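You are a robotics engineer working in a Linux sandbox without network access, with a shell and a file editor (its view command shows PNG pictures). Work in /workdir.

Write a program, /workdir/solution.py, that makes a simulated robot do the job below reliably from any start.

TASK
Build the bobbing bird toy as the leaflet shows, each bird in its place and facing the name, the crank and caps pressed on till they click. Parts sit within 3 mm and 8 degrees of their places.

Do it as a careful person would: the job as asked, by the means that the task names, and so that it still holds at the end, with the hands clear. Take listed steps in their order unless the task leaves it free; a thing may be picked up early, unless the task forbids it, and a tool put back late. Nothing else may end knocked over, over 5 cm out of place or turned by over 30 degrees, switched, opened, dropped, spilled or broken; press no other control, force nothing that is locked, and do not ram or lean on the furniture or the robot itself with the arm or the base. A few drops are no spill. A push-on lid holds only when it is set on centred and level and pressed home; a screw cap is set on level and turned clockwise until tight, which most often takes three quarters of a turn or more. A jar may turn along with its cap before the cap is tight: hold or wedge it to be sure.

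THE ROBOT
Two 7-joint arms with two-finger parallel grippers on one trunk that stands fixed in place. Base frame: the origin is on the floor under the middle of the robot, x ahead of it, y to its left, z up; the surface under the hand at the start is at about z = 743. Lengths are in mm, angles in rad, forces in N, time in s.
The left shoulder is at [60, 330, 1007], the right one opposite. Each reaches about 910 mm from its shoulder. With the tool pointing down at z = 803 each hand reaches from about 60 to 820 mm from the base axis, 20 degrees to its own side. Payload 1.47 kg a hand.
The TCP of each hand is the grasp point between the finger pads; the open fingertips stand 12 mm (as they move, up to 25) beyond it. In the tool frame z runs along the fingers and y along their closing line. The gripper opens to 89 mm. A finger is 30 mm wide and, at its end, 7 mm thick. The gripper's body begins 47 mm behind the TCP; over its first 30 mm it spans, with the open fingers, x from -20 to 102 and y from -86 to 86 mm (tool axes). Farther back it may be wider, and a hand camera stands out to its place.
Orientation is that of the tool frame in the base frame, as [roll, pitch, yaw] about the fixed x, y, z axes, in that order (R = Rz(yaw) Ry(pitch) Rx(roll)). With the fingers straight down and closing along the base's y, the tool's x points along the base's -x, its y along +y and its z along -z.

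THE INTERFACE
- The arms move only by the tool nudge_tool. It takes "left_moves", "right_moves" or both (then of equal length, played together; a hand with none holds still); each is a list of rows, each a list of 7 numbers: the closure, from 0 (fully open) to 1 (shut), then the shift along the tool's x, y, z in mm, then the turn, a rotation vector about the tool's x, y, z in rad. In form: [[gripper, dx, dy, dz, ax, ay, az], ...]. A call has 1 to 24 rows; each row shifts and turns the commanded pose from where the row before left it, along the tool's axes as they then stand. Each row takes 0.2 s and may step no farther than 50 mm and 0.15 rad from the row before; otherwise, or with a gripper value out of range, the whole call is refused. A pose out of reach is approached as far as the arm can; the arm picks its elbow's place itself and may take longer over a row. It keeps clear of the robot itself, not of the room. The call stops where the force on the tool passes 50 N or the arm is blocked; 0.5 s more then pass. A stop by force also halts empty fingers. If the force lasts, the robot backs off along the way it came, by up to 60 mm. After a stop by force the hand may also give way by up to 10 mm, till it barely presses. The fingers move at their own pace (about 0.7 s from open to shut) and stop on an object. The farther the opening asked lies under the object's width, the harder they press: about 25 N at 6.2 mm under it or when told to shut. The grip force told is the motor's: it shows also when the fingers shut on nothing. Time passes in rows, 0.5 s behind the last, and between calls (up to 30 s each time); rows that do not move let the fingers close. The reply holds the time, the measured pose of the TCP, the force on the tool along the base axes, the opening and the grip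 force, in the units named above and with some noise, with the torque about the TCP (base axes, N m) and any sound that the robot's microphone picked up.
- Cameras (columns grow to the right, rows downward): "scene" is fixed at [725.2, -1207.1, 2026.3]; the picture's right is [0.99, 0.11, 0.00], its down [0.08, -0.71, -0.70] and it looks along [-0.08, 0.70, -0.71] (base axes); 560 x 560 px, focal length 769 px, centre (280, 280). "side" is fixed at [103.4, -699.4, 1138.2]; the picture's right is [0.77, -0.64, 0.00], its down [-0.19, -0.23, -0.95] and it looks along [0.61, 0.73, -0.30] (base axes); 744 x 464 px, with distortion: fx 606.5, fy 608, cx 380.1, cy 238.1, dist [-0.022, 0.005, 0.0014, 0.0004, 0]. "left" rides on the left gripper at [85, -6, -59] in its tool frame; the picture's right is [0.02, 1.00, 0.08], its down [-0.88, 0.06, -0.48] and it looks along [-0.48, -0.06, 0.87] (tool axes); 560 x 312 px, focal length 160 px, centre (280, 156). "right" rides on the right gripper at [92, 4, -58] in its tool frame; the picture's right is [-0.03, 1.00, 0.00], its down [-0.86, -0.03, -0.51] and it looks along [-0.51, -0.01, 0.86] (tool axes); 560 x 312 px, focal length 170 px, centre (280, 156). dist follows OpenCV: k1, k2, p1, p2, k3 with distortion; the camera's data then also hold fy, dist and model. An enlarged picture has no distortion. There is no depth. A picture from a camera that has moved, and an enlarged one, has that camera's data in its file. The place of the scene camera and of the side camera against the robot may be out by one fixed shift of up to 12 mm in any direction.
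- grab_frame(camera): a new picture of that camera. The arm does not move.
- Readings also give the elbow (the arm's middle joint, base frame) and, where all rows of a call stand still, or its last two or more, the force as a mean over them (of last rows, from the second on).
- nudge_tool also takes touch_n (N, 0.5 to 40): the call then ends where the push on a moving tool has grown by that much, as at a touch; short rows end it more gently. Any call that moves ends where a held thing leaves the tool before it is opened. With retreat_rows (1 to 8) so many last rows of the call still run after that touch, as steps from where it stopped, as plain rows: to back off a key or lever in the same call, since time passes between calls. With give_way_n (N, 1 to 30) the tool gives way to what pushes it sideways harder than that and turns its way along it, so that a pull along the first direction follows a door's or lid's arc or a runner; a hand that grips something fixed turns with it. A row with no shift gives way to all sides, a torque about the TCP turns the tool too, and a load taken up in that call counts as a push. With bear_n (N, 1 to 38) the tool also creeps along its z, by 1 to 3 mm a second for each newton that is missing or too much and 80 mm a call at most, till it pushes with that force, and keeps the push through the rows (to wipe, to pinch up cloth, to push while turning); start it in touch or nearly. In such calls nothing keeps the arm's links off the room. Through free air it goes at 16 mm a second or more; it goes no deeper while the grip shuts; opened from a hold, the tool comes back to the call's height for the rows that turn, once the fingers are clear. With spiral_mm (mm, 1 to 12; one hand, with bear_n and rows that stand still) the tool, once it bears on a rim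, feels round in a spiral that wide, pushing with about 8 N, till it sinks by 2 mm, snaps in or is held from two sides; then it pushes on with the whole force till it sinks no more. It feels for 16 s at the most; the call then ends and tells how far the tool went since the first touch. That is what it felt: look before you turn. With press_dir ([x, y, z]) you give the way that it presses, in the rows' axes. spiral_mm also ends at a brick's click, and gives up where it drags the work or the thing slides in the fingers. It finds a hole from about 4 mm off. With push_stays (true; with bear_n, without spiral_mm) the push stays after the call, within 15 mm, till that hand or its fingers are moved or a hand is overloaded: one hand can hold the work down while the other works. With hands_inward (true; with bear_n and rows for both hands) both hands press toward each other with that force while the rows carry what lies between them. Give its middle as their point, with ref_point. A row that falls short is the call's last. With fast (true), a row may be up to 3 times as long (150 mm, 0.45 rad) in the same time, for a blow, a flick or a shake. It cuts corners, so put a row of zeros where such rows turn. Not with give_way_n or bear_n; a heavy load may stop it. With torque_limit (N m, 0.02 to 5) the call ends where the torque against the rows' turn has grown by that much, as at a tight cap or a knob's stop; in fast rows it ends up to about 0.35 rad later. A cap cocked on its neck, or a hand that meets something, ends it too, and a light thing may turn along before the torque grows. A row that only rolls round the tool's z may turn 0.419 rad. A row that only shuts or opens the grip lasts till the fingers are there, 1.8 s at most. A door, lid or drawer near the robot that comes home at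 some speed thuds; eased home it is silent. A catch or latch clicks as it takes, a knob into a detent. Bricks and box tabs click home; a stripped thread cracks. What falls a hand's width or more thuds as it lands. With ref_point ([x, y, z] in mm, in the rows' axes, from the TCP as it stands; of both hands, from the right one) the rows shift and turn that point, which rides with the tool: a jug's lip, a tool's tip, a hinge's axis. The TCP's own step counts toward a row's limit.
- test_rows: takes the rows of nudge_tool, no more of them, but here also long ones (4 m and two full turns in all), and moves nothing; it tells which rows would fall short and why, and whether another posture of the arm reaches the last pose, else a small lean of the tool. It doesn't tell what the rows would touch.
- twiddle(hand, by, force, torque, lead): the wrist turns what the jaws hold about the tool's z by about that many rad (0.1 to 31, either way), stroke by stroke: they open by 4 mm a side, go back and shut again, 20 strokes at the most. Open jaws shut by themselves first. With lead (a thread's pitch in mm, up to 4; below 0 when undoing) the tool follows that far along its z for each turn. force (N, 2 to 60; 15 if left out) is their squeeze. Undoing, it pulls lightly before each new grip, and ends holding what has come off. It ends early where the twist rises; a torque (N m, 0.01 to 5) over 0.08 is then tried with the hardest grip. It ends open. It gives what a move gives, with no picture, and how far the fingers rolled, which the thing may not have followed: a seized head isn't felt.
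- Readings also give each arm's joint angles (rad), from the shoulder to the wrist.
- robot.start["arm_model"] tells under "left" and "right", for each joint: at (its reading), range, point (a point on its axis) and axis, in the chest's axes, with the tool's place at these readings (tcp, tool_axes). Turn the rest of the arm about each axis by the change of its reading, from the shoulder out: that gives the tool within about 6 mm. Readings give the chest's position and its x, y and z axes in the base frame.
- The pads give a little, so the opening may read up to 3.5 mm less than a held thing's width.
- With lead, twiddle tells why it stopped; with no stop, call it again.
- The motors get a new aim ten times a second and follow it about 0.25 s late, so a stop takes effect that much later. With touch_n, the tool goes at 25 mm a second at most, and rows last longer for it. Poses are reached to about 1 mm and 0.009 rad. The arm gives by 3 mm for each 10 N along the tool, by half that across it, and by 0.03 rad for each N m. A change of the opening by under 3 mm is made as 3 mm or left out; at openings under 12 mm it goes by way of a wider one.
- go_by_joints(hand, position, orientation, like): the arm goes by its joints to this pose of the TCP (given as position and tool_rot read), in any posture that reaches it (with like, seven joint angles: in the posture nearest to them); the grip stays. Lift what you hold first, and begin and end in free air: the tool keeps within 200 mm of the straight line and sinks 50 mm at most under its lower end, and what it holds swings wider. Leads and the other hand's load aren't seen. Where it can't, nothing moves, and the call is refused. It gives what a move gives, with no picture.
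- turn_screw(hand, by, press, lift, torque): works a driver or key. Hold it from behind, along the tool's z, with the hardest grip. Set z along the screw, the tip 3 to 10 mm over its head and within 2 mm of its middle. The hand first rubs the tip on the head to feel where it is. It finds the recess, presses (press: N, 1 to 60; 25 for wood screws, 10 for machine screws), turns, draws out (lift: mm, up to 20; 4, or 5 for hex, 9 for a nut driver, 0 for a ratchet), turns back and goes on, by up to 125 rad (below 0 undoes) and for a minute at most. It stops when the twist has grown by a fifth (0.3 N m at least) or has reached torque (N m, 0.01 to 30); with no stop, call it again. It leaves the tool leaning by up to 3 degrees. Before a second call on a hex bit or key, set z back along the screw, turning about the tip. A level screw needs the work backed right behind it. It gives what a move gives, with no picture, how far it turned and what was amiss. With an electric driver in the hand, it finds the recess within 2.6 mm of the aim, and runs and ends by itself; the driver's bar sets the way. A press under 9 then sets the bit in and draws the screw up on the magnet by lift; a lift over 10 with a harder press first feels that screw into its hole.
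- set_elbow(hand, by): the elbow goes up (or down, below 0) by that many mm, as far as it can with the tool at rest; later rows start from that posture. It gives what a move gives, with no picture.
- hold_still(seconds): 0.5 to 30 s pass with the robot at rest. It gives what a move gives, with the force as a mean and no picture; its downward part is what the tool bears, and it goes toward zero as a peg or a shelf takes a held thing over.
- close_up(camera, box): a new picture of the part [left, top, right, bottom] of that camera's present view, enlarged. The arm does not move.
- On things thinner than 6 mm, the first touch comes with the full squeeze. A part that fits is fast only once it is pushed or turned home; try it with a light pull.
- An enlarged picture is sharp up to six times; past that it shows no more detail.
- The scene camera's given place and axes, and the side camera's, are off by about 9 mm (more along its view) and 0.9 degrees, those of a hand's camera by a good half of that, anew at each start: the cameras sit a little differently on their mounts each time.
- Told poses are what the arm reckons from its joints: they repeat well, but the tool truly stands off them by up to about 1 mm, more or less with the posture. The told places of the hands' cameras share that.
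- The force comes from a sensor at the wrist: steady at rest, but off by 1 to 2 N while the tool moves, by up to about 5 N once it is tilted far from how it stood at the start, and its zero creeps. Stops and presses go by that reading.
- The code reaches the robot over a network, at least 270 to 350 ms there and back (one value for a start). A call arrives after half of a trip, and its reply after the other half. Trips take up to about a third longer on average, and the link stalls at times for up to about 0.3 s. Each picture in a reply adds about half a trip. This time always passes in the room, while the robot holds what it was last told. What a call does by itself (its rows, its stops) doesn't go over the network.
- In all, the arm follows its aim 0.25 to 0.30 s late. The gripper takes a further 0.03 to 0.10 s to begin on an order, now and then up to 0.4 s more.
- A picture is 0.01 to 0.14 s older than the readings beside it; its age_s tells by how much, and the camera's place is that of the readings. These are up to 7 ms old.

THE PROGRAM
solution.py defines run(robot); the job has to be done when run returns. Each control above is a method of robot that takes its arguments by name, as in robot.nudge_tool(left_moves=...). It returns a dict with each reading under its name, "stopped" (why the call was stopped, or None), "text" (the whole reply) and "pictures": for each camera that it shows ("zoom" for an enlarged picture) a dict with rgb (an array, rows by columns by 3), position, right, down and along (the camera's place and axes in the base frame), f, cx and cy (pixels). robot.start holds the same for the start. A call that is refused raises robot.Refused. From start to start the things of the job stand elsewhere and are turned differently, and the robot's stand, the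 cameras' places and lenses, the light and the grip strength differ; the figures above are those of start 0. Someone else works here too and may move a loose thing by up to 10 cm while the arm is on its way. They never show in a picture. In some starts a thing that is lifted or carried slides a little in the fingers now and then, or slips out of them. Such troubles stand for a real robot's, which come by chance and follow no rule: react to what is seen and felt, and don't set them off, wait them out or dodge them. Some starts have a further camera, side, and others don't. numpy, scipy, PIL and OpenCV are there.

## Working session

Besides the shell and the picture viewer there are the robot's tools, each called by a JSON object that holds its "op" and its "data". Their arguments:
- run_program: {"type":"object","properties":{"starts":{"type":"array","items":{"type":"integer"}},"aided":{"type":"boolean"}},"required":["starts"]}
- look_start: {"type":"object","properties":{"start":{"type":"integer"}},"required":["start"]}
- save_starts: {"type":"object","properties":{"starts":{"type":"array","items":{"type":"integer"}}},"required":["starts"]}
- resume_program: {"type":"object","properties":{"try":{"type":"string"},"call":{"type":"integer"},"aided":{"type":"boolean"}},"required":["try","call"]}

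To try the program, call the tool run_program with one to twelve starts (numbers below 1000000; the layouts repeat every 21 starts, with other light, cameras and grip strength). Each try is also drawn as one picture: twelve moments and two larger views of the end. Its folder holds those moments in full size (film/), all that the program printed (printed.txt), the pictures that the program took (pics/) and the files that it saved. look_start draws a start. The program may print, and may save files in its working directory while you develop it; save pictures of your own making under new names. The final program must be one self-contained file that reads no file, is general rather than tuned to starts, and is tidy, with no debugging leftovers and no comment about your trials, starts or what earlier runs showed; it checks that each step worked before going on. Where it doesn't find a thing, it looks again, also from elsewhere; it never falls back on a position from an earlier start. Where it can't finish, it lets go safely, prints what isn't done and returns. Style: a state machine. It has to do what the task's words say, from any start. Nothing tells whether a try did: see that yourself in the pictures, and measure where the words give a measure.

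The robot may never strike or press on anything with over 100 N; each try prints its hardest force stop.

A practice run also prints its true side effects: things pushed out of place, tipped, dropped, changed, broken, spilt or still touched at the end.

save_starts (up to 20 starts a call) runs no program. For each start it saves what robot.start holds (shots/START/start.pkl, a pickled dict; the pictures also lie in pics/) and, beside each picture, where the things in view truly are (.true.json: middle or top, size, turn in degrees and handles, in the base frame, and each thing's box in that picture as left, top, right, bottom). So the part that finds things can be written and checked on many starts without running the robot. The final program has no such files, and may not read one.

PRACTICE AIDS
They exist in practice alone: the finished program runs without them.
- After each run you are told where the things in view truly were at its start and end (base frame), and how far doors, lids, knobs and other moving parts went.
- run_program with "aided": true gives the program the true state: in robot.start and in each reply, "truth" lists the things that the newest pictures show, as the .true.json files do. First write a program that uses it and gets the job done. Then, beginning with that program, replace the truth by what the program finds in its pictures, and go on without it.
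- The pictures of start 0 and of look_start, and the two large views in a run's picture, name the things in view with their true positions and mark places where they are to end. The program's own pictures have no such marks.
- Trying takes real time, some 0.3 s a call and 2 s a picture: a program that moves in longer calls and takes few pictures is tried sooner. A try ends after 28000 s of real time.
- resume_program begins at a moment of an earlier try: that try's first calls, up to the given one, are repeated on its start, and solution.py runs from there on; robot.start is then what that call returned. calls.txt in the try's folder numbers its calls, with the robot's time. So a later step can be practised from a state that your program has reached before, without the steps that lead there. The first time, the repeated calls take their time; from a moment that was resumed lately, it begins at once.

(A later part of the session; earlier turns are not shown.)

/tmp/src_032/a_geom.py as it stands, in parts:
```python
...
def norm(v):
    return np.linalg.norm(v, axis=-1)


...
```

{"op": "run_program", "data": {"starts": [212,213,214,215,216,217,218,219,220,221,222,223]}}

```text
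start 212: the program ran to its end; ended at 776 s after 415 calls; force stops 0; side effects: none; picture: runs/032_start212/film.png
truly, at the start (base frame, mm): toy frame middle [589.0, 37.0, 799.0], turned -78.0 degrees; camshaft middle [704.0, 40.0, 774.0], turned -178.0 degrees; guide deck middle [497.0, 258.0, 759.0], turned -52.0 degrees; push rod middle [678.0, 328.0, 779.0], turned -90.0 degrees; whittled bird middle [711.0, -212.0, 774.0], turned 53.0 degrees; push rod middle [680.0, 280.0, 779.0], turned -81.0 degrees; whittled bird middle [640.0, -266.0, 774.0], turned -177.0 degrees; push rod middle [658.0, 244.0, 779.0], turned -155.0 degrees; whittled bird middle [589.0, -118.0, 774.0], turned -69.0 degrees; acorn cap middle [679.0, 407.0, 748.0], turned -30.0 degrees; acorn cap middle [759.0, 139.0, 760.0], turned -9.0 degrees; crank disc middle [555.0, -169.0, 770.0], turned 3.0 degrees; bobbing bird toy project board middle [616.0, 40.0, 757.0], turned -88.0 degrees; duster middle [557.0, -405.0, 758.0], its own corners [[644.0, -404.0, 739.0], [533.0, -470.0, 739.0], [557.0, -356.0, 739.0], [619.0, -388.0, 777.0]], 18% lying open
truly, at the end (base frame, mm): toy frame middle [588.0, 35.0, 799.0], turned -78.0 degrees; camshaft middle [588.0, 32.0, 795.0], turned 12.0 degrees; guide deck middle [588.0, 35.0, 829.0], turned -78.0 degrees; push rod middle [579.0, 83.0, 842.0], turned -78.0 degrees; whittled bird middle [582.0, 83.0, 884.0], turned -79.0 degrees; push rod middle [588.0, 35.0, 838.0], turned -78.0 degrees; whittled bird middle [592.0, 36.0, 880.0], turned -78.0 degrees; push rod middle [597.0, -12.0, 838.0], turned -168.0 degrees; whittled bird middle [599.0, -12.0, 880.0], turned -78.0 degrees; acorn cap middle [590.0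, 119.0, 847.0], turned -63.0 degrees; acorn cap middle [623.0, -42.0, 847.0], turned -28.0 degrees; crank disc middle [609.0, -70.0, 795.0], turned 12.0 degrees; duster middle [557.0, -405.0, 758.0], its own corners [[644.0, -404.0, 739.0], [533.0, -470.0, 739.0], [557.0, -356.0, 739.0], [619.0, -388.0, 777.0]], 18% lying open
The toy is built.

start 213: the program ran to its end; ended at 566 s after 320 calls; force stops 0; side effects: none; picture: runs/032_start213/film.png
truly, at the start (base frame, mm): toy frame middle [630.0, -22.0, 796.0], turned -86.0 degrees; camshaft middle [750.0, -65.0, 771.0], turned 174.0 degrees; guide deck middle [508.0, 144.0, 754.0], turned 163.0 degrees; push rod middle [764.0, 229.0, 776.0], turned 84.0 degrees; whittled bird middle [743.0, -407.0, 771.0], turned 33.0 degrees; push rod middle [738.0, 182.0, 776.0], turned -97.0 degrees; whittled bird middle [756.0, -208.0, 771.0], turned -46.0 degrees; push rod middle [755.0, 132.0, 776.0], turned -90.0 degrees; whittled bird middle [702.0, -313.0, 771.0], turned -105.0 degrees; acorn cap middle [699.0, 182.0, 756.0], turned -130.0 degrees; acorn cap middle [720.0, 127.0, 756.0], turned 128.0 degrees; crank disc middle [572.0, -255.0, 766.0], turned -6.0 degrees; bobbing bird toy project board middle [663.0, -52.0, 753.0], turned -96.0 degrees
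truly, at the end (base frame, mm): toy frame middle [628.0, -23.0, 796.0], turned -85.0 degrees; camshaft middle [628.0, -26.0, 792.0], turned -176.0 degrees; guide deck middle [628.0, -23.0, 826.0], turned -86.0 degrees; push rod middle [628.0, -23.0, 835.0], turned 94.0 degrees; whittled bird middle [629.0, 26.0, 883.0], turned -86.0 degrees; push rod middle [625.0, 26.0, 840.0], turned -86.0 degrees; whittled bird middle [632.0, -23.0, 878.0], turned -86.0 degrees; push rod middle [631.0, -72.0, 835.0], turned -86.0 degrees; whittled bird middle [633.0, -73.0, 878.0], turned -86.0 degrees; acorn cap middle [654.0, -105.0, 845.0], turned 88.0 degrees; crank disc middle [637.0, -132.0, 791.0], turned 5.0 degrees; duster middle [543.0, -485.0, 754.0], its own corners [[629.0, -496.0, 735.0], [511.0, -546.0, 735.0], [549.0, -437.0, 735.0], [607.0, -478.0, 772.0]], 18% lying open
The toy is built.

start 214: the program ran to its end; ended at 1060 s after 550 calls; force stops 0; side effects: none; picture: runs/032_start214/film.png
truly, at the start (base frame, mm): toy frame middle [550.0, -47.0, 797.0], turned -91.0 degrees; camshaft middle [692.0, -74.0, 772.0], turned -180.0 degrees; guide deck middle [459.0, -5.0, 756.0], turned 80.0 degrees; push rod middle [676.0, 220.0, 777.0], turned 84.0 degrees; whittled bird middle [753.0, -347.0, 772.0], turned -49.0 degrees; push rod middle [677.0, 171.0, 777.0], turned 175.0 degrees; whittled bird middle [571.0, -334.0, 772.0], turned 58.0 degrees; push rod middle [648.0, 128.0, 777.0], turned -164.0 degrees; whittled bird middle [683.0, -232.0, 772.0], turned 115.0 degrees; acorn cap middle [740.0, 186.0, 757.0], turned 104.0 degrees; acorn cap middle [636.0, -31.0, 757.0], turned -35.0 degrees; crank disc middle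 [534.0, -281.0, 767.0], turned 0.0 degrees; duster middle [528.0, -513.0, 755.0], its own corners [[615.0, -515.0, 736.0], [502.0, -577.0, 736.0], [530.0, -464.0, 736.0], [591.0, -499.0, 773.0]], 18% lying open; bobbing bird toy project board middle [604.0, -70.0, 754.0], turned -90.0 degrees; leaflet middle [876.0, -69.0, 868.0], turned -90.0 degrees
truly, at the end (base frame, mm): toy frame middle [548.0, -47.0, 797.0], turned -91.0 degrees; camshaft middle [548.0, -51.0, 793.0], turned 178.0 degrees; guide deck middle [548.0, -48.0, 827.0], turned -91.0 degrees; push rod middle [550.0, 1.0, 841.0], turned 89.0 degrees; whittled bird middle [553.0, 1.0, 884.0], turned -91.0 degrees; push rod middle [549.0, -48.0, 836.0], turned 179.0 degrees; whittled bird middle [552.0, -48.0, 879.0], turned -92.0 degrees; push rod middle [547.0, -96.0, 836.0], turned 179.0 degrees; whittled bird middle [549.0, -95.0, 879.0], turned -91.0 degrees; acorn cap middle [566.0, -131.0, 846.0], turned 64.0 degrees; acorn cap middle [570.0, 36.0, 846.0], turned -19.0 degrees; crank disc middle [545.0, -156.0, 792.0], turned -1.0 degrees; duster middle [528.0, -513.0, 755.0], its own corners [[615.0, -515.0, 736.0], [502.0, -576.0, 737.0], [530.0, -464.0, 736.0], [591.0, -499.0, 774.0]], 17% lying open
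The toy is built.

start 215: the program ran to its end; ended at 694 s after 388 calls; force stops 0; side effects: none; picture: runs/032_start215/film.png
truly, at the start (base frame, mm): toy frame middle [588.0, -88.0, 802.0], turned -97.0 degrees; camshaft middle [721.0, -81.0, 776.0], turned 179.0 degrees; guide deck middle [482.0, 144.0, 760.0], turned -78.0 degrees; push rod middle [691.0, 223.0, 781.0], turned -164.0 degrees; whittled bird middle [769.0, -318.0, 776.0], turned -164.0 degrees; push rod middle [711.0, 168.0, 781.0], turned 95.0 degrees; whittled bird middle [651.0, -382.0, 776.0], turned -42.0 degrees; push rod middle [710.0, 118.0, 781.0], turned 89.0 degrees; whittled bird middle [653.0, -265.0, 776.0], turned 54.0 degrees; acorn cap middle [650.0, 226.0, 761.0], turned -28.0 degrees; acorn cap middle [785.0, -11.0, 761.0], turned 157.0 degrees; crank disc middle [555.0, -287.0, 771.0], turned -1.0 degrees; duster middle [544.0, -515.0, 759.0], its own corners [[631.0, -520.0, 740.0], [517.0, -579.0, 740.0], [547.0, -467.0, 740.0], [609.0, -504.0, 776.0]], 18% lying open; bobbing bird toy project board middle [631.0, -75.0, 758.0], turned -91.0 degrees
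truly, at the end (base frame, mm): toy frame middle [587.0, -88.0, 802.0], turned -97.0 degrees; camshaft middle [586.0, -91.0, 798.0], turned 173.0 degrees; guide deck middle [587.0, -88.0, 832.0], turned -97.0 degrees; push rod middle [594.0, -38.0, 846.0], turned 173.0 degrees; whittled bird middle [596.0, -39.0, 890.0], turned -97.0 degrees; push rod middle [588.0, -88.0, 841.0], turned 83.0 degrees; whittled bird middle [591.0, -89.0, 885.0], turned -97.0 degrees; push rod middle [581.0, -137.0, 841.0], turned 83.0 degrees; whittled bird middle [582.0, -138.0, 885.0], turned -97.0 degrees; acorn cap middle [617.0, -6.0, 851.0], turned -46.0 degrees; acorn cap middle [596.0, -174.0, 851.0], turned 119.0 degrees; crank disc middle [573.0, -198.0, 797.0], turned -7.0 degrees; duster middle [544.0, -515.0, 759.0], its own corners [[631.0, -520.0, 740.0], [517.0, -579.0, 740.0], [547.0, -467.0, 740.0], [609.0, -504.0, 776.0]], 18% lying open
The toy is built.

start 216: the program ran to its end; ended at 890 s after 490 calls; force stops 0; side effects: none; picture: runs/032_start216/film.png
truly, at the start (base frame, mm): toy frame middle [666.0, 79.0, 804.0], turned -78.0 degrees; camshaft middle [784.0, 111.0, 779.0], turned -169.0 degrees; guide deck middle [488.0, 245.0, 762.0], turned -166.0 degrees; push rod middle [694.0, 374.0, 785.0], turned -70.0 degrees; whittled bird middle [846.0, -100.0, 780.0], turned 96.0 degrees; push rod middle [722.0, 339.0, 785.0], turned -166.0 degrees; whittled bird middle [706.0, -181.0, 780.0], turned -173.0 degrees; push rod middle [732.0, 293.0, 785.0], turned 102.0 degrees; whittled bird middle [793.0, -59.0, 780.0], turned -78.0 degrees; acorn cap middle [694.0, 465.0, 754.0], turned 73.0 degrees; acorn cap middle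 [747.0, 226.0, 765.0], turned 27.0 degrees; crank disc middle [675.0, -117.0, 775.0], turned 12.0 degrees; yellow lead middle [463.0, -610.0, 748.0]; yellow plug middle [545.0, -567.0, 752.0], turned -83.0 degrees; yellow plug middle [563.0, -634.0, 752.0], turned -91.0 degrees; bobbing bird toy project board middle [700.0, 97.0, 763.0], turned -78.0 degrees
truly, at the end (base frame, mm): toy frame middle [663.0, 76.0, 804.0], turned -77.0 degrees; camshaft middle [664.0, 73.0, 800.0], turned -168.0 degrees; guide deck middle [664.0, 76.0, 833.0], turned -78.0 degrees; push rod middle [654.0, 122.0, 846.0], turned -78.0 degrees; whittled bird middle [657.0, 123.0, 888.0], turned -78.0 degrees; push rod middle [664.0, 76.0, 842.0], turned -168.0 degrees; whittled bird middle [667.0, 76.0, 883.0], turned -77.0 degrees; push rod middle [673.0, 29.0, 842.0], turned 102.0 degrees; whittled bird middle [675.0, 29.0, 884.0], turned -77.0 degrees; acorn cap middle [664.0, 159.0, 851.0], turned 38.0 degrees; acorn cap middle [700.0, 1.0, 851.0], turned 42.0 degrees; crank disc middle [686.0, -27.0, 800.0], turned -174.0 degrees; duster middle [715.0, -352.0, 764.0], its own corners [[801.0, -337.0, 745.0], [703.0, -420.0, 745.0], [707.0, -304.0, 745.0], [774.0, -326.0, 782.0]], 18% lying open; yellow plug middle [545.0, -567.0, 752.0], turned -83.0 degrees
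deck: the deck isn't where it should be
green bird: it doesn't seem to sit right
The toy is built.

start 217: the program ran to its end; ended at 777 s after 442 calls; force stops 0; side effects: none; picture: runs/032_start217/film.png
truly, at the start (base frame, mm): toy frame middle [646.0, 24.0, 805.0], turned -91.0 degrees; camshaft middle [788.0, 65.0, 776.0], turned 39.0 degrees; guide deck middle [545.0, 260.0, 765.0], turned -95.0 degrees; push rod middle [727.0, 324.0, 785.0], turned 166.0 degrees; whittled bird middle [814.0, -171.0, 780.0], turned -108.0 degrees; push rod middle [752.0, 285.0, 785.0], turned 95.0 degrees; whittled bird middle [718.0, -112.0, 780.0], turned 24.0 degrees; push rod middle [756.0, 235.0, 785.0], turned 95.0 degrees; whittled bird middle [699.0, -245.0, 780.0], turned 162.0 degrees; acorn cap middle [717.0, 413.0, 753.0], turned 179.0 degrees; acorn cap middle [811.0, 263.0, 765.0], turned 143.0 degrees; crank disc middle [647.0, -179.0, 775.0], turned 5.0 degrees; yellow lead middle [420.0, -668.0, 747.0]; yellow plug middle [508.0, -634.0, 751.0], turned -85.0 degrees; yellow plug middle [513.0, -687.0, 751.0], turned -85.0 degrees; duster middle [660.0, -409.0, 763.0], its own corners [[747.0, -405.0, 744.0], [639.0, -475.0, 744.0], [657.0, -361.0, 744.0], [722.0, -390.0, 782.0]], 17% lying open
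truly, at the end (base frame, mm): toy frame middle [645.0, 22.0, 805.0], turned -91.0 degrees; camshaft middle [645.0, 19.0, 802.0], turned 178.0 degrees; guide deck middle [646.0, 22.0, 835.0], turned -91.0 degrees; push rod middle [646.0, 71.0, 849.0], turned 179.0 degrees; whittled bird middle [648.0, 71.0, 892.0], turned -91.0 degrees; push rod middle [646.0, 22.0, 845.0], turned 89.0 degrees; whittled bird middle [649.0, 22.0, 888.0], turned -91.0 degrees; push rod middle [645.0, -28.0, 845.0], turned 89.0 degrees; whittled bird middle [645.0, -28.0, 888.0], turned -92.0 degrees; acorn cap middle [666.0, 106.0, 854.0], turned 160.0 degrees; acorn cap middle [664.0, -62.0, 854.0], turned 113.0 degrees; crank disc middle [644.0, -87.0, 801.0], turned -1.0 degrees; duster middle [660.0, -409.0, 763.0], its own corners [[747.0, -405.0, 744.0], [639.0, -475.0, 744.0], [657.0, -361.0, 744.0], [722.0, -390.0, 782.0]], 17% lying open
red bird: it doesn't seem to sit right
The toy is built.

start 218: the program ran to its end; ended at 692 s after 383 calls; force stops 0; side effects: none; picture: runs/032_start218/film.png
truly, at the start (base frame, mm): toy frame middle [650.0, 65.0, 805.0], turned -101.0 degrees; camshaft middle [736.0, 41.0, 779.0], turned 175.0 degrees; guide deck middle [480.0, 235.0, 761.0], turned -129.0 degrees; push rod middle [723.0, 339.0, 784.0], turned 87.0 degrees; whittled bird middle [642.0, -246.0, 779.0], turned -92.0 degrees; push rod middle [741.0, 290.0, 784.0], turned 180.0 degrees; whittled bird middle [720.0, -311.0, 779.0], turned 88.0 degrees; push rod middle [737.0, 241.0, 784.0], turned -2.0 degrees; whittled bird middle [608.0, -173.0, 779.0], turned -15.0 degrees; acorn cap middle [678.0, 337.0, 764.0], turned -115.0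 degrees; acorn cap middle [777.0, 235.0, 764.0], turned 126.0 degrees; crank disc middle [557.0, -155.0, 774.0], turned -5.0 degrees; duster middle [532.0, -381.0, 762.0], its own corners [[619.0, -392.0, 743.0], [501.0, -443.0, 743.0], [538.0, -333.0, 743.0], [598.0, -374.0, 779.0]], 18% lying open; bobbing bird toy project board middle [646.0, 53.0, 761.0], turned -95.0 degrees
truly, at the end (base frame, mm): toy frame middle [650.0, 65.0, 805.0], turned -101.0 degrees; camshaft middle [649.0, 61.0, 801.0], turned -11.0 degrees; guide deck middle [650.0, 64.0, 835.0], turned -101.0 degrees; push rod middle [660.0, 113.0, 849.0], turned 79.0 degrees; whittled bird middle [664.0, 113.0, 893.0], turned -101.0 degrees; push rod middle [650.0, 64.0, 844.0], turned 169.0 degrees; whittled bird middle [654.0, 63.0, 888.0], turned -101.0 degrees; push rod middle [640.0, 15.0, 844.0], turned -11.0 degrees; whittled bird middle [641.0, 15.0, 888.0], turned -101.0 degrees; acorn cap middle [685.0, 144.0, 854.0], turned -116.0 degrees; acorn cap middle [653.0, -22.0, 854.0], turned 108.0 degrees; crank disc middle [629.0, -44.0, 800.0], turned -11.0 degrees; duster middle [532.0, -381.0, 762.0], its own corners [[619.0, -392.0, 743.0], [501.0, -443.0, 743.0], [538.0, -333.0, 743.0], [598.0, -374.0, 779.0]], 18% lying open
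The toy is built.

start 219: the program ran to its end; ended at 637 s after 346 calls; force stops 0; side effects: none; picture: runs/032_start219/film.png
truly, at the start (base frame, mm): toy frame middle [550.0, -95.0, 808.0], turned -80.0 degrees; camshaft middle [705.0, -90.0, 783.0], turned 179.0 degrees; guide deck middle [524.0, 168.0, 768.0], turned -93.0 degrees; push rod middle [696.0, 203.0, 788.0], turned -90.0 degrees; whittled bird middle [720.0, -385.0, 783.0], turned -124.0 degrees; push rod middle [672.0, 173.0, 788.0], turned -31.0 degrees; whittled bird middle [694.0, -280.0, 783.0], turned 39.0 degrees; push rod middle [694.0, 105.0, 788.0], turned 91.0 degrees; whittled bird middle [556.0, -335.0, 783.0], turned 117.0 degrees; acorn cap middle [689.0, 240.0, 768.0], turned 123.0 degrees; acorn cap middle [774.0, -54.0, 768.0], turned 59.0 degrees; crank disc middle [543.0, -294.0, 778.0], turned -1.0 degrees; bobbing bird toy project board middle [617.0, -85.0, 766.0], turned -91.0 degrees
truly, at the end (base frame, mm): toy frame middle [550.0, -96.0, 808.0], turned -79.0 degrees; camshaft middle [551.0, -99.0, 805.0], turned -169.0 degrees; guide deck middle [551.0, -96.0, 838.0], turned -79.0 degrees; push rod middle [541.0, -48.0, 852.0], turned -79.0 degrees; whittled bird middle [542.0, -48.0, 895.0], turned -79.0 degrees; push rod middle [551.0, -96.0, 847.0], turned -79.0 degrees; whittled bird middle [554.0, -95.0, 890.0], turned -79.0 degrees; push rod middle [560.0, -144.0, 847.0], turned 11.0 degrees; whittled bird middle [561.0, -144.0, 890.0], turned -79.0 degrees; acorn cap middle [554.0, -10.0, 857.0], turned 89.0 degrees; acorn cap middle [585.0, -174.0, 857.0], turned 63.0 degrees; crank disc middle [571.0, -203.0, 804.0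], turned -169.0 degrees; duster middle [531.0, -525.0, 766.0], its own corners [[618.0, -530.0, 748.0], [504.0, -589.0, 748.0], [534.0, -477.0, 748.0], [595.0, -513.0, 785.0]], 18% lying open
The toy is built.

start 220: the program ran to its end; ended at 790 s after 421 calls; force stops 0; side effects: none; picture: runs/032_start220/film.png
truly, at the start (base frame, mm): toy frame middle [638.0, 150.0, 797.0], turned -67.0 degrees; camshaft middle [755.0, 175.0, 772.0], turned -170.0 degrees; guide deck middle [517.0, 218.0, 757.0], turned 82.0 degrees; push rod middle [689.0, 461.0, 777.0], turned -167.0 degrees; whittled bird middle [776.0, -160.0, 772.0], turned 9.0 degrees; push rod middle [676.0, 409.0, 777.0], turned -91.0 degrees; whittled bird middle [731.0, -100.0, 772.0], turned 143.0 degrees; push rod middle [706.0, 365.0, 777.0], turned -168.0 degrees; whittled bird middle [818.0, 10.0, 772.0], turned 55.0 degrees; acorn cap middle [702.0, 518.0, 757.0], turned 6.0 degrees; acorn cap middle [752.0, 365.0, 757.0], turned -53.0 degrees; crank disc middle [634.0, -56.0, 767.0], turned 10.0 degrees; bobbing bird toy project board middle [667.0, 163.0, 755.0], turned -80.0 degrees
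truly, at the end (base frame, mm): toy frame middle [638.0, 146.0, 797.0], turned -67.0 degrees; camshaft middle [640.0, 143.0, 793.0], turned -157.0 degrees; guide deck middle [639.0, 146.0, 827.0], turned -67.0 degrees; push rod middle [639.0, 146.0, 836.0], turned -157.0 degrees; whittled bird middle [620.0, 190.0, 884.0], turned -67.0 degrees; push rod middle [658.0, 100.0, 836.0], turned -67.0 degrees; whittled bird middle [642.0, 147.0, 879.0], turned -67.0 degrees; push rod middle [619.0, 190.0, 841.0], turned -157.0 degrees; whittled bird middle [659.0, 100.0, 879.0], turned -67.0 degrees; acorn cap middle [623.0, 230.0, 846.0], turned -27.0 degrees; acorn cap middle [690.0, 77.0, 846.0], turned -75.0 degrees; crank disc middle [682.0, 46.0, 793.0], turned 27.0 degrees; duster middle [668.0, -286.0, 755.0], its own corners [[754.0, -273.0, 736.0], [654.0, -353.0, 736.0], [661.0, -238.0, 736.0], [728.0, -261.0, 774.0]], 18% lying open; yellow plug middle [538.0, -522.0, 743.0], turned -80.0 degrees
red bird: it doesn't seem to sit right
The toy is built.

start 221: the program ran to its end; ended at 790 s after 435 calls; force stops 0; side effects: none; picture: runs/032_start221/film.png
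truly, at the start (base frame, mm): toy frame middle [610.0, -123.0, 803.0], turned 74.0 degrees; camshaft middle [733.0, -48.0, 777.0], turned 3.0 degrees; guide deck middle [509.0, 143.0, 762.0], turned 40.0 degrees; push rod middle [701.0, 243.0, 783.0], turned -173.0 degrees; whittled bird middle [772.0, -348.0, 778.0], turned 151.0 degrees; push rod middle [704.0, 194.0, 783.0], turned 7.0 degrees; whittled bird middle [778.0, -285.0, 778.0], turned -85.0 degrees; push rod middle [707.0, 145.0, 783.0], turned -173.0 degrees; whittled bird middle [735.0, -209.0, 778.0], turned -121.0 degrees; acorn cap middle [700.0, 328.0, 750.0], turned -141.0 degrees; acorn cap middle [658.0, 90.0, 763.0], turned 175.0 degrees; crank disc middle [588.0, -263.0, 773.0], turned 3.0 degrees; bobbing bird toy project board middle [645.0, -50.0, 760.0], turned -87.0 degrees; duster middle [594.0, -496.0, 761.0], its own corners [[681.0, -494.0, 742.0], [572.0, -561.0, 742.0], [593.0, -447.0, 742.0], [657.0, -478.0, 779.0]], 18% lying open
truly, at the end (base frame, mm): toy frame middle [610.0, -124.0, 803.0], turned 74.0 degrees; camshaft middle [611.0, -121.0, 799.0], turned -15.0 degrees; guide deck middle [610.0, -124.0, 833.0], turned 74.0 degrees; push rod middle [597.0, -172.0, 846.0], turned -106.0 degrees; whittled bird middle [596.0, -171.0, 889.0], turned 74.0 degrees; push rod middle [610.0, -124.0, 842.0], turned 74.0 degrees; whittled bird middle [608.0, -123.0, 885.0], turned 74.0 degrees; push rod middle [624.0, -77.0, 841.0], turned 164.0 degrees; whittled bird middle [623.0, -77.0, 884.0], turned 74.0 degrees; acorn cap middle [614.0, -38.0, 851.0], turned 88.0 degrees; acorn cap middle [569.0, -199.0, 851.0], turned 147.0 degrees; crank disc middle [639.0, -19.0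, 798.0], turned 165.0 degrees; duster middle [594.0, -495.0, 761.0], its own corners [[681.0, -494.0, 742.0], [572.0, -561.0, 743.0], [593.0, -447.0, 742.0], [655.0, -481.0, 781.0]], 18% lying open
The toy is built.

start 222: the program ran to its end; ended at 722 s after 383 calls; force stops 0; side effects: none; picture: runs/032_start222/film.png
truly, at the start (base frame, mm): toy frame middle [653.0, 11.0, 811.0], turned 91.0 degrees; camshaft middle [761.0, -79.0, 786.0], turned -178.0 degrees; guide deck middle [528.0, 97.0, 770.0], turned 71.0 degrees; push rod middle [735.0, 211.0, 791.0], turned 6.0 degrees; whittled bird middle [634.0, -395.0, 786.0], turned -56.0 degrees; push rod middle [737.0, 163.0, 791.0], turned 6.0 degrees; whittled bird middle [770.0, -374.0, 786.0], turned 126.0 degrees; push rod middle [739.0, 114.0, 791.0], turned 97.0 degrees; whittled bird middle [682.0, -318.0, 786.0], turned 44.0 degrees; acorn cap middle [688.0, 203.0, 771.0], turned -170.0 degrees; acorn cap middle [820.0, 7.0, 771.0], turned 59.0 degrees; crank disc middle [611.0, -291.0, 781.0], turned 2.0 degrees
truly, at the end (base frame, mm): toy frame middle [651.0, 15.0, 811.0], turned 91.0 degrees; camshaft middle [651.0, 18.0, 807.0], turned 1.0 degrees; guide deck middle [651.0, 15.0, 841.0], turned 91.0 degrees; push rod middle [652.0, -34.0, 854.0], turned 1.0 degrees; whittled bird middle [651.0, -34.0, 897.0], turned 91.0 degrees; push rod middle [651.0, 15.0, 849.0], turned 1.0 degrees; whittled bird middle [647.0, 15.0, 892.0], turned 91.0 degrees; push rod middle [651.0, 63.0, 850.0], turned 91.0 degrees; whittled bird middle [649.0, 63.0, 892.0], turned 91.0 degrees; acorn cap middle [633.0, -68.0, 859.0], turned 81.0 degrees; acorn cap middle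 [630.0, 98.0, 859.0], turned 41.0 degrees; crank disc middle [649.0, 123.0, 806.0], turned -179.0 degrees; duster middle [619.0, -535.0, 769.0], its own corners [[707.0, -536.0, 750.0], [595.0, -599.0, 750.0], [621.0, -486.0, 750.0], [683.0, -520.0, 788.0]], 18% lying open
The toy is built.

start 223: the program ran to its end; ended at 671 s after 362 calls; force stops 0; side effects: none; picture: runs/032_start223/film.png
truly, at the start (base frame, mm): toy frame middle [642.0, -2.0, 798.0], turned -86.0 degrees; camshaft middle [762.0, -10.0, 773.0], turned 173.0 degrees; guide deck middle [551.0, 274.0, 758.0], turned 5.0 degrees; push rod middle [759.0, 280.0, 778.0], turned 66.0 degrees; whittled bird middle [743.0, -333.0, 774.0], turned -113.0 degrees; push rod middle [775.0, 227.0, 778.0], turned -4.0 degrees; whittled bird middle [627.0, -313.0, 774.0], turned 84.0 degrees; push rod middle [770.0, 180.0, 778.0], turned 175.0 degrees; whittled bird middle [629.0, -148.0, 774.0], turned 89.0 degrees; acorn cap middle [731.0, 296.0, 759.0], turned -41.0 degrees; acorn cap middle [737.0, 146.0, 759.0], turned 160.0 degrees; crank disc middle [586.0, -191.0, 769.0], turned -7.0 degrees; bobbing bird toy project board middle [677.0, 4.0, 756.0], turned -97.0 degrees; duster middle [543.0, -433.0, 758.0], its own corners [[630.0, -446.0, 739.0], [510.0, -493.0, 739.0], [551.0, -385.0, 739.0], [608.0, -427.0, 776.0]], 18% lying open
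truly, at the end (base frame, mm): toy frame middle [643.0, -3.0, 798.0], turned -86.0 degrees; camshaft middle [644.0, -6.0, 794.0], turned -176.0 degrees; guide deck middle [643.0, -2.0, 827.0], turned -86.0 degrees; push rod middle [639.0, 45.0, 840.0], turned 4.0 degrees; whittled bird middle [641.0, 46.0, 882.0], turned -86.0 degrees; push rod middle [644.0, -2.0, 836.0], turned 4.0 degrees; whittled bird middle [647.0, -2.0, 877.0], turned -86.0 degrees; push rod middle [647.0, -50.0, 836.0], turned -176.0 degrees; whittled bird middle [647.0, -50.0, 877.0], turned -86.0 degrees; acorn cap middle [656.0, 79.0, 845.0], turned -60.0 degrees; acorn cap middle [668.0, -82.0, 845.0], turned 91.0 degrees; crank disc middle [651.0, -108.0, 793.0], turned 8.0 degrees; duster middle [543.0, -433.0, 758.0], its own corners [[630.0, -446.0, 739.0], [510.0, -493.0, 739.0], [551.0, -385.0, 739.0], [608.0, -427.0, 776.0]], 18% lying open
The toy is built.
```

```bash
cd /workdir && cut -c1-420 /tmp/chk029.py; echo ------; cat /tmp/order029.py; echo ------; cat /tmp/meas2.py; echo -----; cat /tmp/crop.py
```

```text
import numpy as np
D={200:((606,-116,803,69),(608,-113,799),(607,-116,833),(645,-15,798),[(617,-31,851),(559,-187,851)],[(589,-162,846),(606,-116,841),(624,-70,842)],[(585,-161,889,69),(602,-115,884,69),(623,-69,885,69)]),
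201:((652,12,811,90),(652,15,807),(652,12,841),(651,120,806),[(633,-71,859),(632,94,859)],[(653,-36,854),(652,12,850),(652,61,849)],[(651,-37,897,90),(648,12,892,90),(652,61,892,90)]),
203:((573,-25,789,-102),(572,-28,786),(573,-26,818),(551,-128,785),[(575,-108,836),(608,50,836)],[(573,-25,827),(582,21,831),(563,-72,827)],[(585,20,873,-102),(577,-26,869,-102),(564,-73,869,-102)]),
204:((598,-4,795,-91),(598,-7,792),(598,-4,824),(597,-109,791),[(618,77,842),(616,-85,842)],[(598,44,837),(597,-52,833),(598,-4,833)],[(600,44,879,-91),(602,-4,875,-90),(599,-52,875,-91)]),
205:((616,53,794,-90),(617,50,790),(617,53,824),(618,-58,789),[(636,138,843),(637,-31,843)],[(617,54,833),(616,104,838),(617,4,833)],[(617,104,882,-90),(620,53,877,-90),(617,4,877,-90)]),
206:((573,-99,802,58),(575,-96,798),(573,-98,831),(630,-10,797),[(600,-21,849),(514,-157,849)],[(599,-58,839),(548,-138,844),(573,-99,839)],[(545,-136,885,58),(569,-96,881,58),(598,-57,881,58)]),
207:((585,-23,803,-89),(586,-26,800),(585,-23,832),(587,-129,799),[(603,58,850),(605,-104,850)],[(584,24,845),(586,-23,841),(585,-71,841)],[(585,24,887,-90),(588,-23,883,-90),(586,-70,883,-89)]),
208:((563,-26,789,-107),(562,-29,786),(563,-26,818),(532,-125,785),[(605,44,836),(557,-108,836)],[(577,18,831),(563,-26,827),(549,-70,827)],[(581,17,872,-107),(567,-28,868,-108),(550,-71,868,-107)]),
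209:((553,150,800,107),(553,153,797),(553,150,829),(523,248,796),[(559,69,846),(512,220,846)],[(567,105,842),(553,149,837),(540,194,837)],[(563,104,882,107),(549,149,878,107),(537,194,878,107)]),
210:((615,-105,803,89),(614,-102,799),(615,-105,832),(616,1,798),[(597,-24,850),(594,-186,850)],[(616,-58,840),(615,-153,845),(614,-105,841)],[(613,-153,887,89),(610,-105,882,89),(615,-58,883,89)]),
211:((650,100,789,-49),(652,97,786),(650,100,818),(718,22,785),[(612,172,835),(716,53,835)],[(620,134,830),(651,100,826),(680,65,826)],[(620,135,871,-49),(653,103,867,-49),(681,65,867,-49)])}
ph=2.92*np.sin(np.radians([90,210,330])); xs=(-48.82,0,48.82); z0=(98.3+1.45)/2-1.5
N=np.array([(3.9,0,44.05),(0,0,78.9),(108.7,0,44.05),(-82.95,19.5,97.95),(82.95,19.5,97.95)]+[(x,0,60.4+p+29.2) for x,p in zip(xs,ph)]+[(x,2.4,60.4+p+47.4+24.5) for x,p in zip(xs,ph)])-(0,0,49.15)
for s,(f,sh,dk,cr,caps,rods,birds) in D.items():
    a=np.radians(f[3]); R=np.array([[np.cos(a),np.sin(a),0],[-np.sin(a),np.cos(a),0],[0,0,1]]); L=lambda P:sorted((R@(np.array(p[:3])-f[:3]) for p in P),key=lambda p:p[0])
    P=np.array(L([sh])+L([dk])+L([cr])+L(caps)+L(rods)+L(birds)); k=(P*N).sum()/(N*N).sum()
    print(s,'scale %.3f'%k,np.round(np.linalg.norm(P-k*N,axis=1),1),[b[3]-f[3] for b in birds])
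------
exec(open('/workdir/dev/env.py').read())
num=lambda f:int(os.path.basename(f).split("_")[0])
src=open('/tmp/chk029.py').read(); exec(src[:src.index('ph=')])
def load(f):
    d=json.load(open(f[:-4]+'.json')); return d,cv2.imread(f)
def rect(files,P):
    out=np.zeros(P.shape[:2]+(3,),np.uint8); res=[]
    groups={}
    for f in files:
        d,im=load(f); groups.setdefault(tuple(np.round(np.array(d['position'])/8)),[]).append((d,im))
    for g in groups.values():
        o=np.zeros_like(out); m=np.zeros(P.shape[:2],bool)
        for d,im in g:
            T=camera_pose(d); L=(P-T[:3,3])@T[:3,:3]; px=(np.array([d['cx'],d['cy']])-.5+d['f']*L[...,:2]/np.maximum(L[...,2:],1e-3)).astype(np.float32)
            ok=(px[...,0]>-.6)&(px[...,1]>-.6)&(px[...,0]<im.shape[1]-.4)&(px[...,1]<im.shape[0]-.4)
            o[ok]=cv2.remap(im,px,None,cv2.INTER_LINEAR,borderMode=cv2.BORDER_REPLICATE)[ok]; m|=ok
        res.append(((m&(o.max(-1)>45)).mean(),o))
    return res
rows=[]
for s in D:
    B,sc,T=true_board(s)
    sheet=B@shift(BOARD_HALF[0]*sc+25,0,-BOARD_THICKNESS)@turn(-Y*np.radians(58))
    u,v=np.meshgrid(np.linspace(20,-260,350),np.linspace(140,-20,200)); P=apply(sheet,np.stack([v,u,0*u],-1).reshape(-1,3)).reshape(200,350,3)
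    fs=sorted(glob.glob(f'/workdir/runs/029_start{s}/pics/*_zoom.png'),key=num)
    res=rect([f for f in fs if num(f)<62],P)
    a=max(res,key=lambda r:r[0]*cv2.Laplacian(r[1],cv2.CV_32F).__abs__().clip(0,20).mean())[1]
    f=D[s][0]; F=turn(Z*np.radians(f[3])); F[:3,3]=f[:3]
    u,v=np.meshgrid(np.linspace(-125,125,350),np.linspace(71,-71,200)); P=apply(F,np.stack([u,v,0*u+70],-1).reshape(-1,3)).reshape(200,350,3)
    n=num(fs[-1])
    b=max(rect([f for f in fs if num(f)>n-10],P),key=lambda r:r[0])[1]
    im=np.hstack([a,b]); cv2.putText(im,str(s),(4,18),0,.6,(0,255,255),2); rows.append(im)
rows+=[0*rows[0]]*(12-len(rows))
cv2.imwrite('/tmp/order.png',np.hstack([np.vstack(rows[:6]),np.vstack(rows[6:])]))
------
exec(open('/tmp/fin.py').read())
from multiprocessing import Pool
np.set_printoptions(suppress=True,precision=1,linewidth=200)
RUN=sys.argv[1]
src=open('/tmp/chk%s.py'%RUN).read(); exec(src[:src.index('ph=')])
def one(s):
    R=f'/workdir/runs/{RUN}_start{s}/'; S=stops(zooms(R)); out=[]
    P,Hs,pose,scale=cal_input(S,open(R+'printed.txt').read().count("looking:"))
    fixes,pose,scale,found=calibrate(P,Hs,pose,scale)
    def join(g):
        w=sum(abs(d['cy']-g[0]['cy'])<5 for d in g)
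        d={**g[0],'rgb':np.vstack([np.hstack([cv2.imread(x['file'])[:,:,::-1] for x in g[k:k+w]]) for k in range(0,len(g),w)])}
        return Picture(d,camera_pose(d))
    late=[join(g) for g in S[-5:-2]]; knob=[join(g) for g in S[-2:]]
    f=D[s][0]; fr=Part('frame',scale); F=turn(Z*np.radians(f[3])); F[:3,3]=*f[:2],pose[2,3]; fr.pose=F
    steps=building_steps(fr,['red','pale','green'],scale); parts=[]
    for st in steps:
        paint=[k for k,v in BIRD_NAMES.items() if v==st.name]
        parts.append(Part('bird',scale,paint[0]) if paint else Part(st.name,scale))
    told=[p.pose for p in late]; best=None
    for fix in fixes:
        for p,t in zip(late,told): p.pose=t@fix
        fr.pose=F
        for _ in range(2): fr.pose=fit_pose(late,fr.shape,fr.pose,[10,10,1,1e-5,1e-5,.1],(4,2,1,.6),[(q.shape,st.seat) for q,st in zip(parts,steps)])
        sc=np.mean([outline_found([p],fr.shape,fr.pose,[(q.shape,st.seat) for q,st in zip(parts,steps)]) for p in late])
        if best is None or sc>best[0]: best=(sc,fix,fr.pose)
    for p,t in zip(late,told): p.pose=t@best[1]
    fr.pose=best[2]
    for q,st in zip(parts,steps): q.pose=st.seat
    for it in range(3):
        for q in [parts[2],*parts[-3:]]:
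            others=[(o.shape,o.pose) for o in parts+[fr] if o is not q]
            q.pose=fit_pose(late,q.shape,q.pose,free_doubts(q.shape),(4,2,1,.6) if not it else (1,.6),others)
        whole=joined(fr,[parts[2]])
        for p in late:
            T=fit_pose([p],whole,fr.pose,[.7]*3+[.002]*3,(1.5,1,.6),[(o.shape,o.pose) for o in parts if o is not parts[2]]); p.pose=fr.pose@inv(T)@p.pose
    line='%d scale %.3f %.2f |'%(s,scale,best[0])
    for q,st in list(zip(parts,steps))[-3:]:
        off=inv(st.seat)@q.pose; m=apply(off,q.shape.centre)-q.shape.centre
        line+=' %s %s %.1f mm (socket %.1f) %.1f deg |'%(q.name[0],m,norm(m),norm(off[:3,3]),norm(np.degrees(rotvec(off))))
    c=parts[1]; others=[(o.shape,o.pose) for o in parts+[fr] if o is not c]
    kt=[p.pose for p in knob]; res=[]; kn=Shape(c.shape.solids[1:],step=1.0)
    for fix in fixes:
        for p,t in zip(knob,kt): p.pose=t@fix
        T=right_way_round(knob,c,steps[1].seat,others); res.append((outline_found(knob,kn,T,others),fix,T))
    _,fix,T=max(res,key=lambda r:r[0])
    for p,t in zip(knob,kt): p.pose=t@fix
    sh=parts[0]; oth=[(o.shape,o.pose) for o in parts+[fr] if o is not sh]
    ims=[draw(p,[(c.shape,T),(sh.shape,sh.pose)]+[(o.shape,o.pose) for o in (fr,parts[2])],crop=1 if p in knob else 4,size=(600,450)) for p in knob+late]
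    ims=[np.pad(i,((0,450-i.shape[0]),(0,600-i.shape[1]),(0,0))) for i in ims]; ims.append(0*ims[0])
    cv2.imwrite('/tmp/end%d.png'%s,np.vstack([np.hstack(ims[:3]),np.hstack(ims[3:])]))
    print(line,'crank %.1f deg (%.2f)'%(57.3*rotvec(inv(steps[1].seat)@T)[2],outline_found(knob,Shape(c.shape.solids[1:],step=1.0),T,others)),flush=True)
with Pool(2) as P: P.map(one,[int(a) for a in sys.argv[2:]] or list(D),1)
-----
exec(open('/tmp/fin.py').read())
R=sys.argv[1]; P=np.array(eval(sys.argv[2]),float); r=float(sys.argv[3]); lo=int(sys.argv[4]); hi=int(sys.argv[5])
out=[];eyes=[]
for d in zooms(R):
    if not lo<=d['n']<=hi: continue
    T=camera_pose(d); L=(P-T[:3,3])@T[:3,:3]
    if L[2]<30: continue
    px=np.array([d['cx'],d['cy']])+d['f']*L[:2]/L[2]; k=d['f']/L[2]
    im=cv2.imread(d['file'])
    if not(.5*r*k<px[0]<im.shape[1]-.5*r*k and .5*r*k<px[1]<im.shape[0]-.5*r*k): continue
    if any(norm(e-T[:3,3])<20 for e in eyes): continue
    eyes.append(T[:3,3])
    M=np.array([[r*k/160,0,px[0]-r*k],[0,r*k/160,px[1]-r*k]])
    c=cv2.warpAffine(im,M,(320,320),flags=cv2.INTER_CUBIC|cv2.WARP_INVERSE_MAP); cv2.putText(c,'%d %.1f'%(d['n'],k),(4,18),0,.6,(0,255,255),2); out.append((k,c))
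out=[c for k,c in sorted(out,key=lambda o:-o[0])[:12]]
while len(out)%4: out.append(0*out[0])
cv2.imwrite('/tmp/crop.png',np.vstack([np.hstack(out[i:i+4]) for i in range(0,len(out),4)]))
```

```bash
cd /workdir && cat > /tmp/chk032.py <<'EOF'
import numpy as np
D={212:((588,35,799,-78),(588,32,795),(588,35,829),(609,-70,795),[(590,119,847),(623,-42,847)],[(579,83,842),(588,35,838),(597,-12,838)],[(582,83,884,-79),(592,36,880,-78),(599,-12,880,-78)]),
213:((628,-23,796,-85),(628,-26,792),(628,-23,826),(637,-132,791),[(654,-105,845)],[(628,-23,835),(625,26,840),(631,-72,835)],[(629,26,883,-86),(632,-23,878,-86),(633,-73,878,-86)]),
214:((548,-47,797,-91),(548,-51,793),(548,-48,827),(545,-156,792),[(566,-131,846),(570,36,846)],[(550,1,841),(549,-48,836),(547,-96,836)],[(553,1,884,-91),(552,-48,879,-92),(549,-95,879,-91)]),
215:((587,-88,802,-97),(586,-91,798),(587,-88,832),(573,-198,797),[(617,-6,851),(596,-174,851)],[(594,-38,846),(588,-88,841),(581,-137,841)],[(596,-39,890,-97),(591,-89,885,-97),(582,-138,885,-97)]),
216:((663,76,804,-77),(664,73,800),(664,76,833),(686,-27,800),[(664,159,851),(700,1,851)],[(654,122,846),(664,76,842),(673,29,842)],[(657,123,888,-78),(667,76,883,-77),(675,29,884,-77)]),
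217:((645,22,805,-91),(645,19,802),(646,22,835),(644,-87,801),[(666,106,854),(664,-62,854)],[(646,71,849),(646,22,845),(645,-28,845)],[(648,71,892,-91),(649,22,888,-91),(645,-28,888,-92)]),
218:((650,65,805,-101),(649,61,801),(650,64,835),(629,-44,800),[(685,144,854),(653,-22,854)],[(660,113,849),(650,64,844),(640,15,844)],[(664,113,893,-101),(654,63,888,-101),(641,15,888,-101)]),
219:((550,-96,808,-79),(551,-99,805),(551,-96,838),(571,-203,804),[(554,-10,857),(585,-174,857)],[(541,-48,852),(551,-96,847),(560,-144,847)],[(542,-48,895,-79),(554,-95,890,-79),(561,-144,890,-79)]),
220:((638,146,797,-67),(640,143,793),(639,146,827),(682,46,793),[(623,230,846),(690,77,846)],[(639,146,836),(658,100,836),(619,190,841)],[(620,190,884,-67),(642,147,879,-67),(659,100,879,-67)]),
221:((610,-124,803,74),(611,-121,799),(610,-124,833),(639,-19,798),[(614,-38,851),(569,-199,851)],[(597,-172,846),(610,-124,842),(624,-77,841)],[(596,-171,889,74),(608,-123,885,74),(623,-77,884,74)]),
222:((651,15,811,91),(651,18,807),(651,15,841),(649,123,806),[(633,-68,859),(630,98,859)],[(652,-34,854),(651,15,849),(651,63,850)],[(651,-34,897,91),(647,15,892,91),(649,63,892,91)]),
223:((643,-3,798,-86),(644,-6,794),(643,-2,827),(651,-108,793),[(656,79,845),(668,-82,845)],[(639,45,840),(644,-2,836),(647,-50,836)],[(641,46,882,-86),(647,-2,877,-86),(647,-50,877,-86)])}
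ph=2.92*np.sin(np.radians([90,210,330])); xs=(-48.82,0,48.82)
N0=np.array([(3.9,0,44.05),(0,0,78.9),(108.7,0,44.05),(-82.95,19.5,97.95),(82.95,19.5,97.95)]+[(x,0,60.4+p+29.2) for x,p in zip(xs,ph)]+[(x,2.4,60.4+p+47.4+24.5) for x,p in zip(xs,ph)])-(0,0,49.15)
for s,(f,sh,dk,cr,caps,rods,birds) in D.items():
    a=np.radians(f[3]); R=np.array([[np.cos(a),np.sin(a),0],[-np.sin(a),np.cos(a),0],[0,0,1]]); L=lambda P:sorted((R@(np.array(p[:3])-f[:3]) for p in P),key=lambda p:p[0])
    N=N0 if len(caps)==2 else np.delete(N0,3,0)
    P=np.array(L([sh])+L([dk])+L([cr])+L(caps)+L(rods)+L(birds)); k=(P*N).sum()/(N*N).sum()
    print(s,'scale %.3f'%k,np.round(np.linalg.norm(P-k*N,axis=1),1),[b[3]-f[3] for b in birds])
EOF
python /tmp/chk032.py; sed 's/029/032/g' /tmp/order029.py > /tmp/order032.py; export OMP_NUM_THREADS=1 OPENBLAS_NUM_THREADS=1; python /tmp/order032.py; python /tmp/meas2.py 032; for d in runs/032_*; do echo $d: $(cat $d/printed.txt | tr '\n' '|'); done
```

```text
212 scale 0.989 [1.5 0.6 1.7 0.4 1.2 1.3 0.4 1.2 1.7 1.8 1.4] [-1, 0, 0]
213 scale 1.007 [1.5 0.  0.6 1.  1.3 0.3 1.3 2.9 1.6 2.1] [-1, -1, -1]
214 scale 1.003 [1.1 1.  1.1 1.  0.5 1.6 1.4 0.2 2.1 1.9 1.2] [0, -1, 0]
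215 scale 1.017 [1.6 0.3 0.6 0.9 0.8 1.2 1.2 0.7 0.7 1.7 1.4] [0, 0, 0]
216 scale 0.974 [1.2 1.  1.3 0.8 0.8 1.7 1.  1.  2.4 1.9 1.6] [-1, 0, 0]
217 scale 1.011 [2.4 1.  1.7 0.6 0.9 0.4 1.1 1.2 0.4 1.6 1.7] [0, 0, -1]
218 scale 1.018 [1.2 1.  0.4 0.9 0.8 0.9 1.2 1.5 2.2 2.2 2.1] [0, 0, 0]
219 scale 1.005 [2.3 1.  1.2 0.8 0.2 0.6 1.  0.7 1.3 1.7 0.8] [0, 0, 0]
220 scale 1.006 [1.4 1.  1.8 0.6 1.4 1.3 1.  1.2 2.4 1.8 1.8] [0, 0, 0]
221 scale 1.000 [1.3 0.2 1.1 1.2 1.2 1.2 0.  1.1 1.9 0.5 2.1] [0, 0, 0]
222 scale 0.994 [1.4 0.4 0.2 0.6 1.  0.5 0.8 1.  1.6 1.6 1.3] [0, 0, 0]
223 scale 0.972 [1.4 1.  0.7 0.6 0.6 1.  1.4 0.8 1.9 1.9 1.7] [0, 0, 0]
213 scale 1.008 0.89 | r [-0.1  1.8 -0.3] 1.8 mm (socket 0.9) 2.0 deg | w [0.  0.7 0.1] 0.7 mm (socket 0.2) 1.5 deg | g [ 0.  -1.2  0.3] 1.3 mm (socket 1.2) 0.6 deg | crank 0.5 deg (0.94)
212 scale 0.990 0.91 | r [-0.4  1.9 -1. ] 2.2 mm (socket 1.5) 1.7 deg | w [-0.1  1.9 -0. ] 1.9 mm (socket 1.0) 2.1 deg | g [ 0.2 -1.  -0.2] 1.1 mm (socket 0.8) 1.1 deg | crank 4.6 deg (0.71)
215 scale 1.024 0.96 | r [ 0.   1.1 -0.3] 1.1 mm (socket 0.7) 1.0 deg | w [0.2 1.9 0.4] 2.0 mm (socket 1.2) 2.0 deg | g [ 0.1 -1.3  0. ] 1.3 mm (socket 0.9) 1.2 deg | crank 1.5 deg (0.99)
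214 scale 1.007 0.90 | r [ 0.5  1.1 -0.5] 1.3 mm (socket 0.9) 1.3 deg | w [0.6 1.4 0.1] 1.5 mm (socket 1.2) 1.1 deg | g [-1.3  0.2  0. ] 1.3 mm (socket 0.4) 2.6 deg | crank -0.8 deg (0.97)
216 scale 0.973 0.89 | r [-0.3  1.5 -1.3] 2.0 mm (socket 1.5) 1.7 deg | w [ 0.1  1.  -0.1] 1.0 mm (socket 0.5) 1.4 deg | g [ 0.  -1.8 -0.4] 1.8 mm (socket 1.3) 1.3 deg | crank -0.6 deg (0.97)
217 scale 1.008 0.95 | r [ 0.2 -1.1  0.1] 1.1 mm (socket 0.8) 0.9 deg | w [0.1 1.4 0.4] 1.4 mm (socket 1.1) 1.1 deg | g [ 0.3 -1.7  0.3] 1.8 mm (socket 0.9) 2.1 deg | crank 1.7 deg (0.98)
218 scale 1.023 0.94 | r [ 0.1  2.5 -1.2] 2.7 mm (socket 1.9) 2.0 deg | w [ 0.6  2.3 -0.5] 2.4 mm (socket 1.4) 2.3 deg | g [ 0.6 -0.7 -0.1] 1.0 mm (socket 0.7) 1.2 deg | crank 2.7 deg (1.00)
219 scale 1.005 0.94 | r [ 0.3 -1.9 -0.3] 2.0 mm (socket 1.1) 2.1 deg | w [-0.   1.4  0.1] 1.4 mm (socket 0.8) 1.4 deg | g [-0.1 -1.6 -0.2] 1.6 mm (socket 0.8) 2.0 deg | crank -1.2 deg (1.00)
220 scale 1.008 0.94 | r [ 0.4 -1.6 -0.1] 1.6 mm (socket 0.9) 1.8 deg | w [0.  1.  0.3] 1.1 mm (socket 0.8) 0.9 deg | g [-0.1 -1.7  0.7] 1.9 mm (socket 1.1) 2.1 deg | crank -0.3 deg (0.87)
221 scale 0.998 0.95 | r [-0.9 -1.1  0.3] 1.5 mm (socket 1.2) 0.8 deg | w [-0.4  0.3  0.8] 1.0 mm (socket 0.9) 0.8 deg | g [-1.1 -1.5  0.1] 1.9 mm (socket 1.3) 1.8 deg | crank 3.9 deg (0.94)
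222 scale 0.997 0.80 | r [-0.2 -1.2 -0.5] 1.3 mm (socket 0.9) 1.1 deg | w [-0.4  2.  -0.4] 2.1 mm (socket 1.0) 2.7 deg | g [-0.7 -0.6 -0.4] 1.0 mm (socket 1.0) 0.1 deg | crank 1.6 deg (0.94)
223 scale 0.975 0.89 | r [-1.  -1.6 -0.3] 1.9 mm (socket 1.4) 1.3 deg | w [-1.   1.3  1. ] 1.9 mm (socket 1.6) 1.6 deg | g [-0.4 -2.2 -0. ] 2.2 mm (socket 1.5) 1.9 deg | crank -0.5 deg (0.98)
runs/032_start212: The toy is built.|
runs/032_start213: The toy is built.|
runs/032_start214: The toy is built.|
runs/032_start215: The toy is built.|
runs/032_start216: deck: the deck isn't where it should be|green bird: it doesn't seem to sit right|The toy is built.|
runs/032_start217: red bird: it doesn't seem to sit right|The toy is built.|
runs/032_start218: The toy is built.|
runs/032_start219: The toy is built.|
runs/032_start220: red bird: it doesn't seem to sit right|The toy is built.|
runs/032_start221: The toy is built.|
runs/032_start222: The toy is built.|
runs/032_start223: The toy is built.|
```

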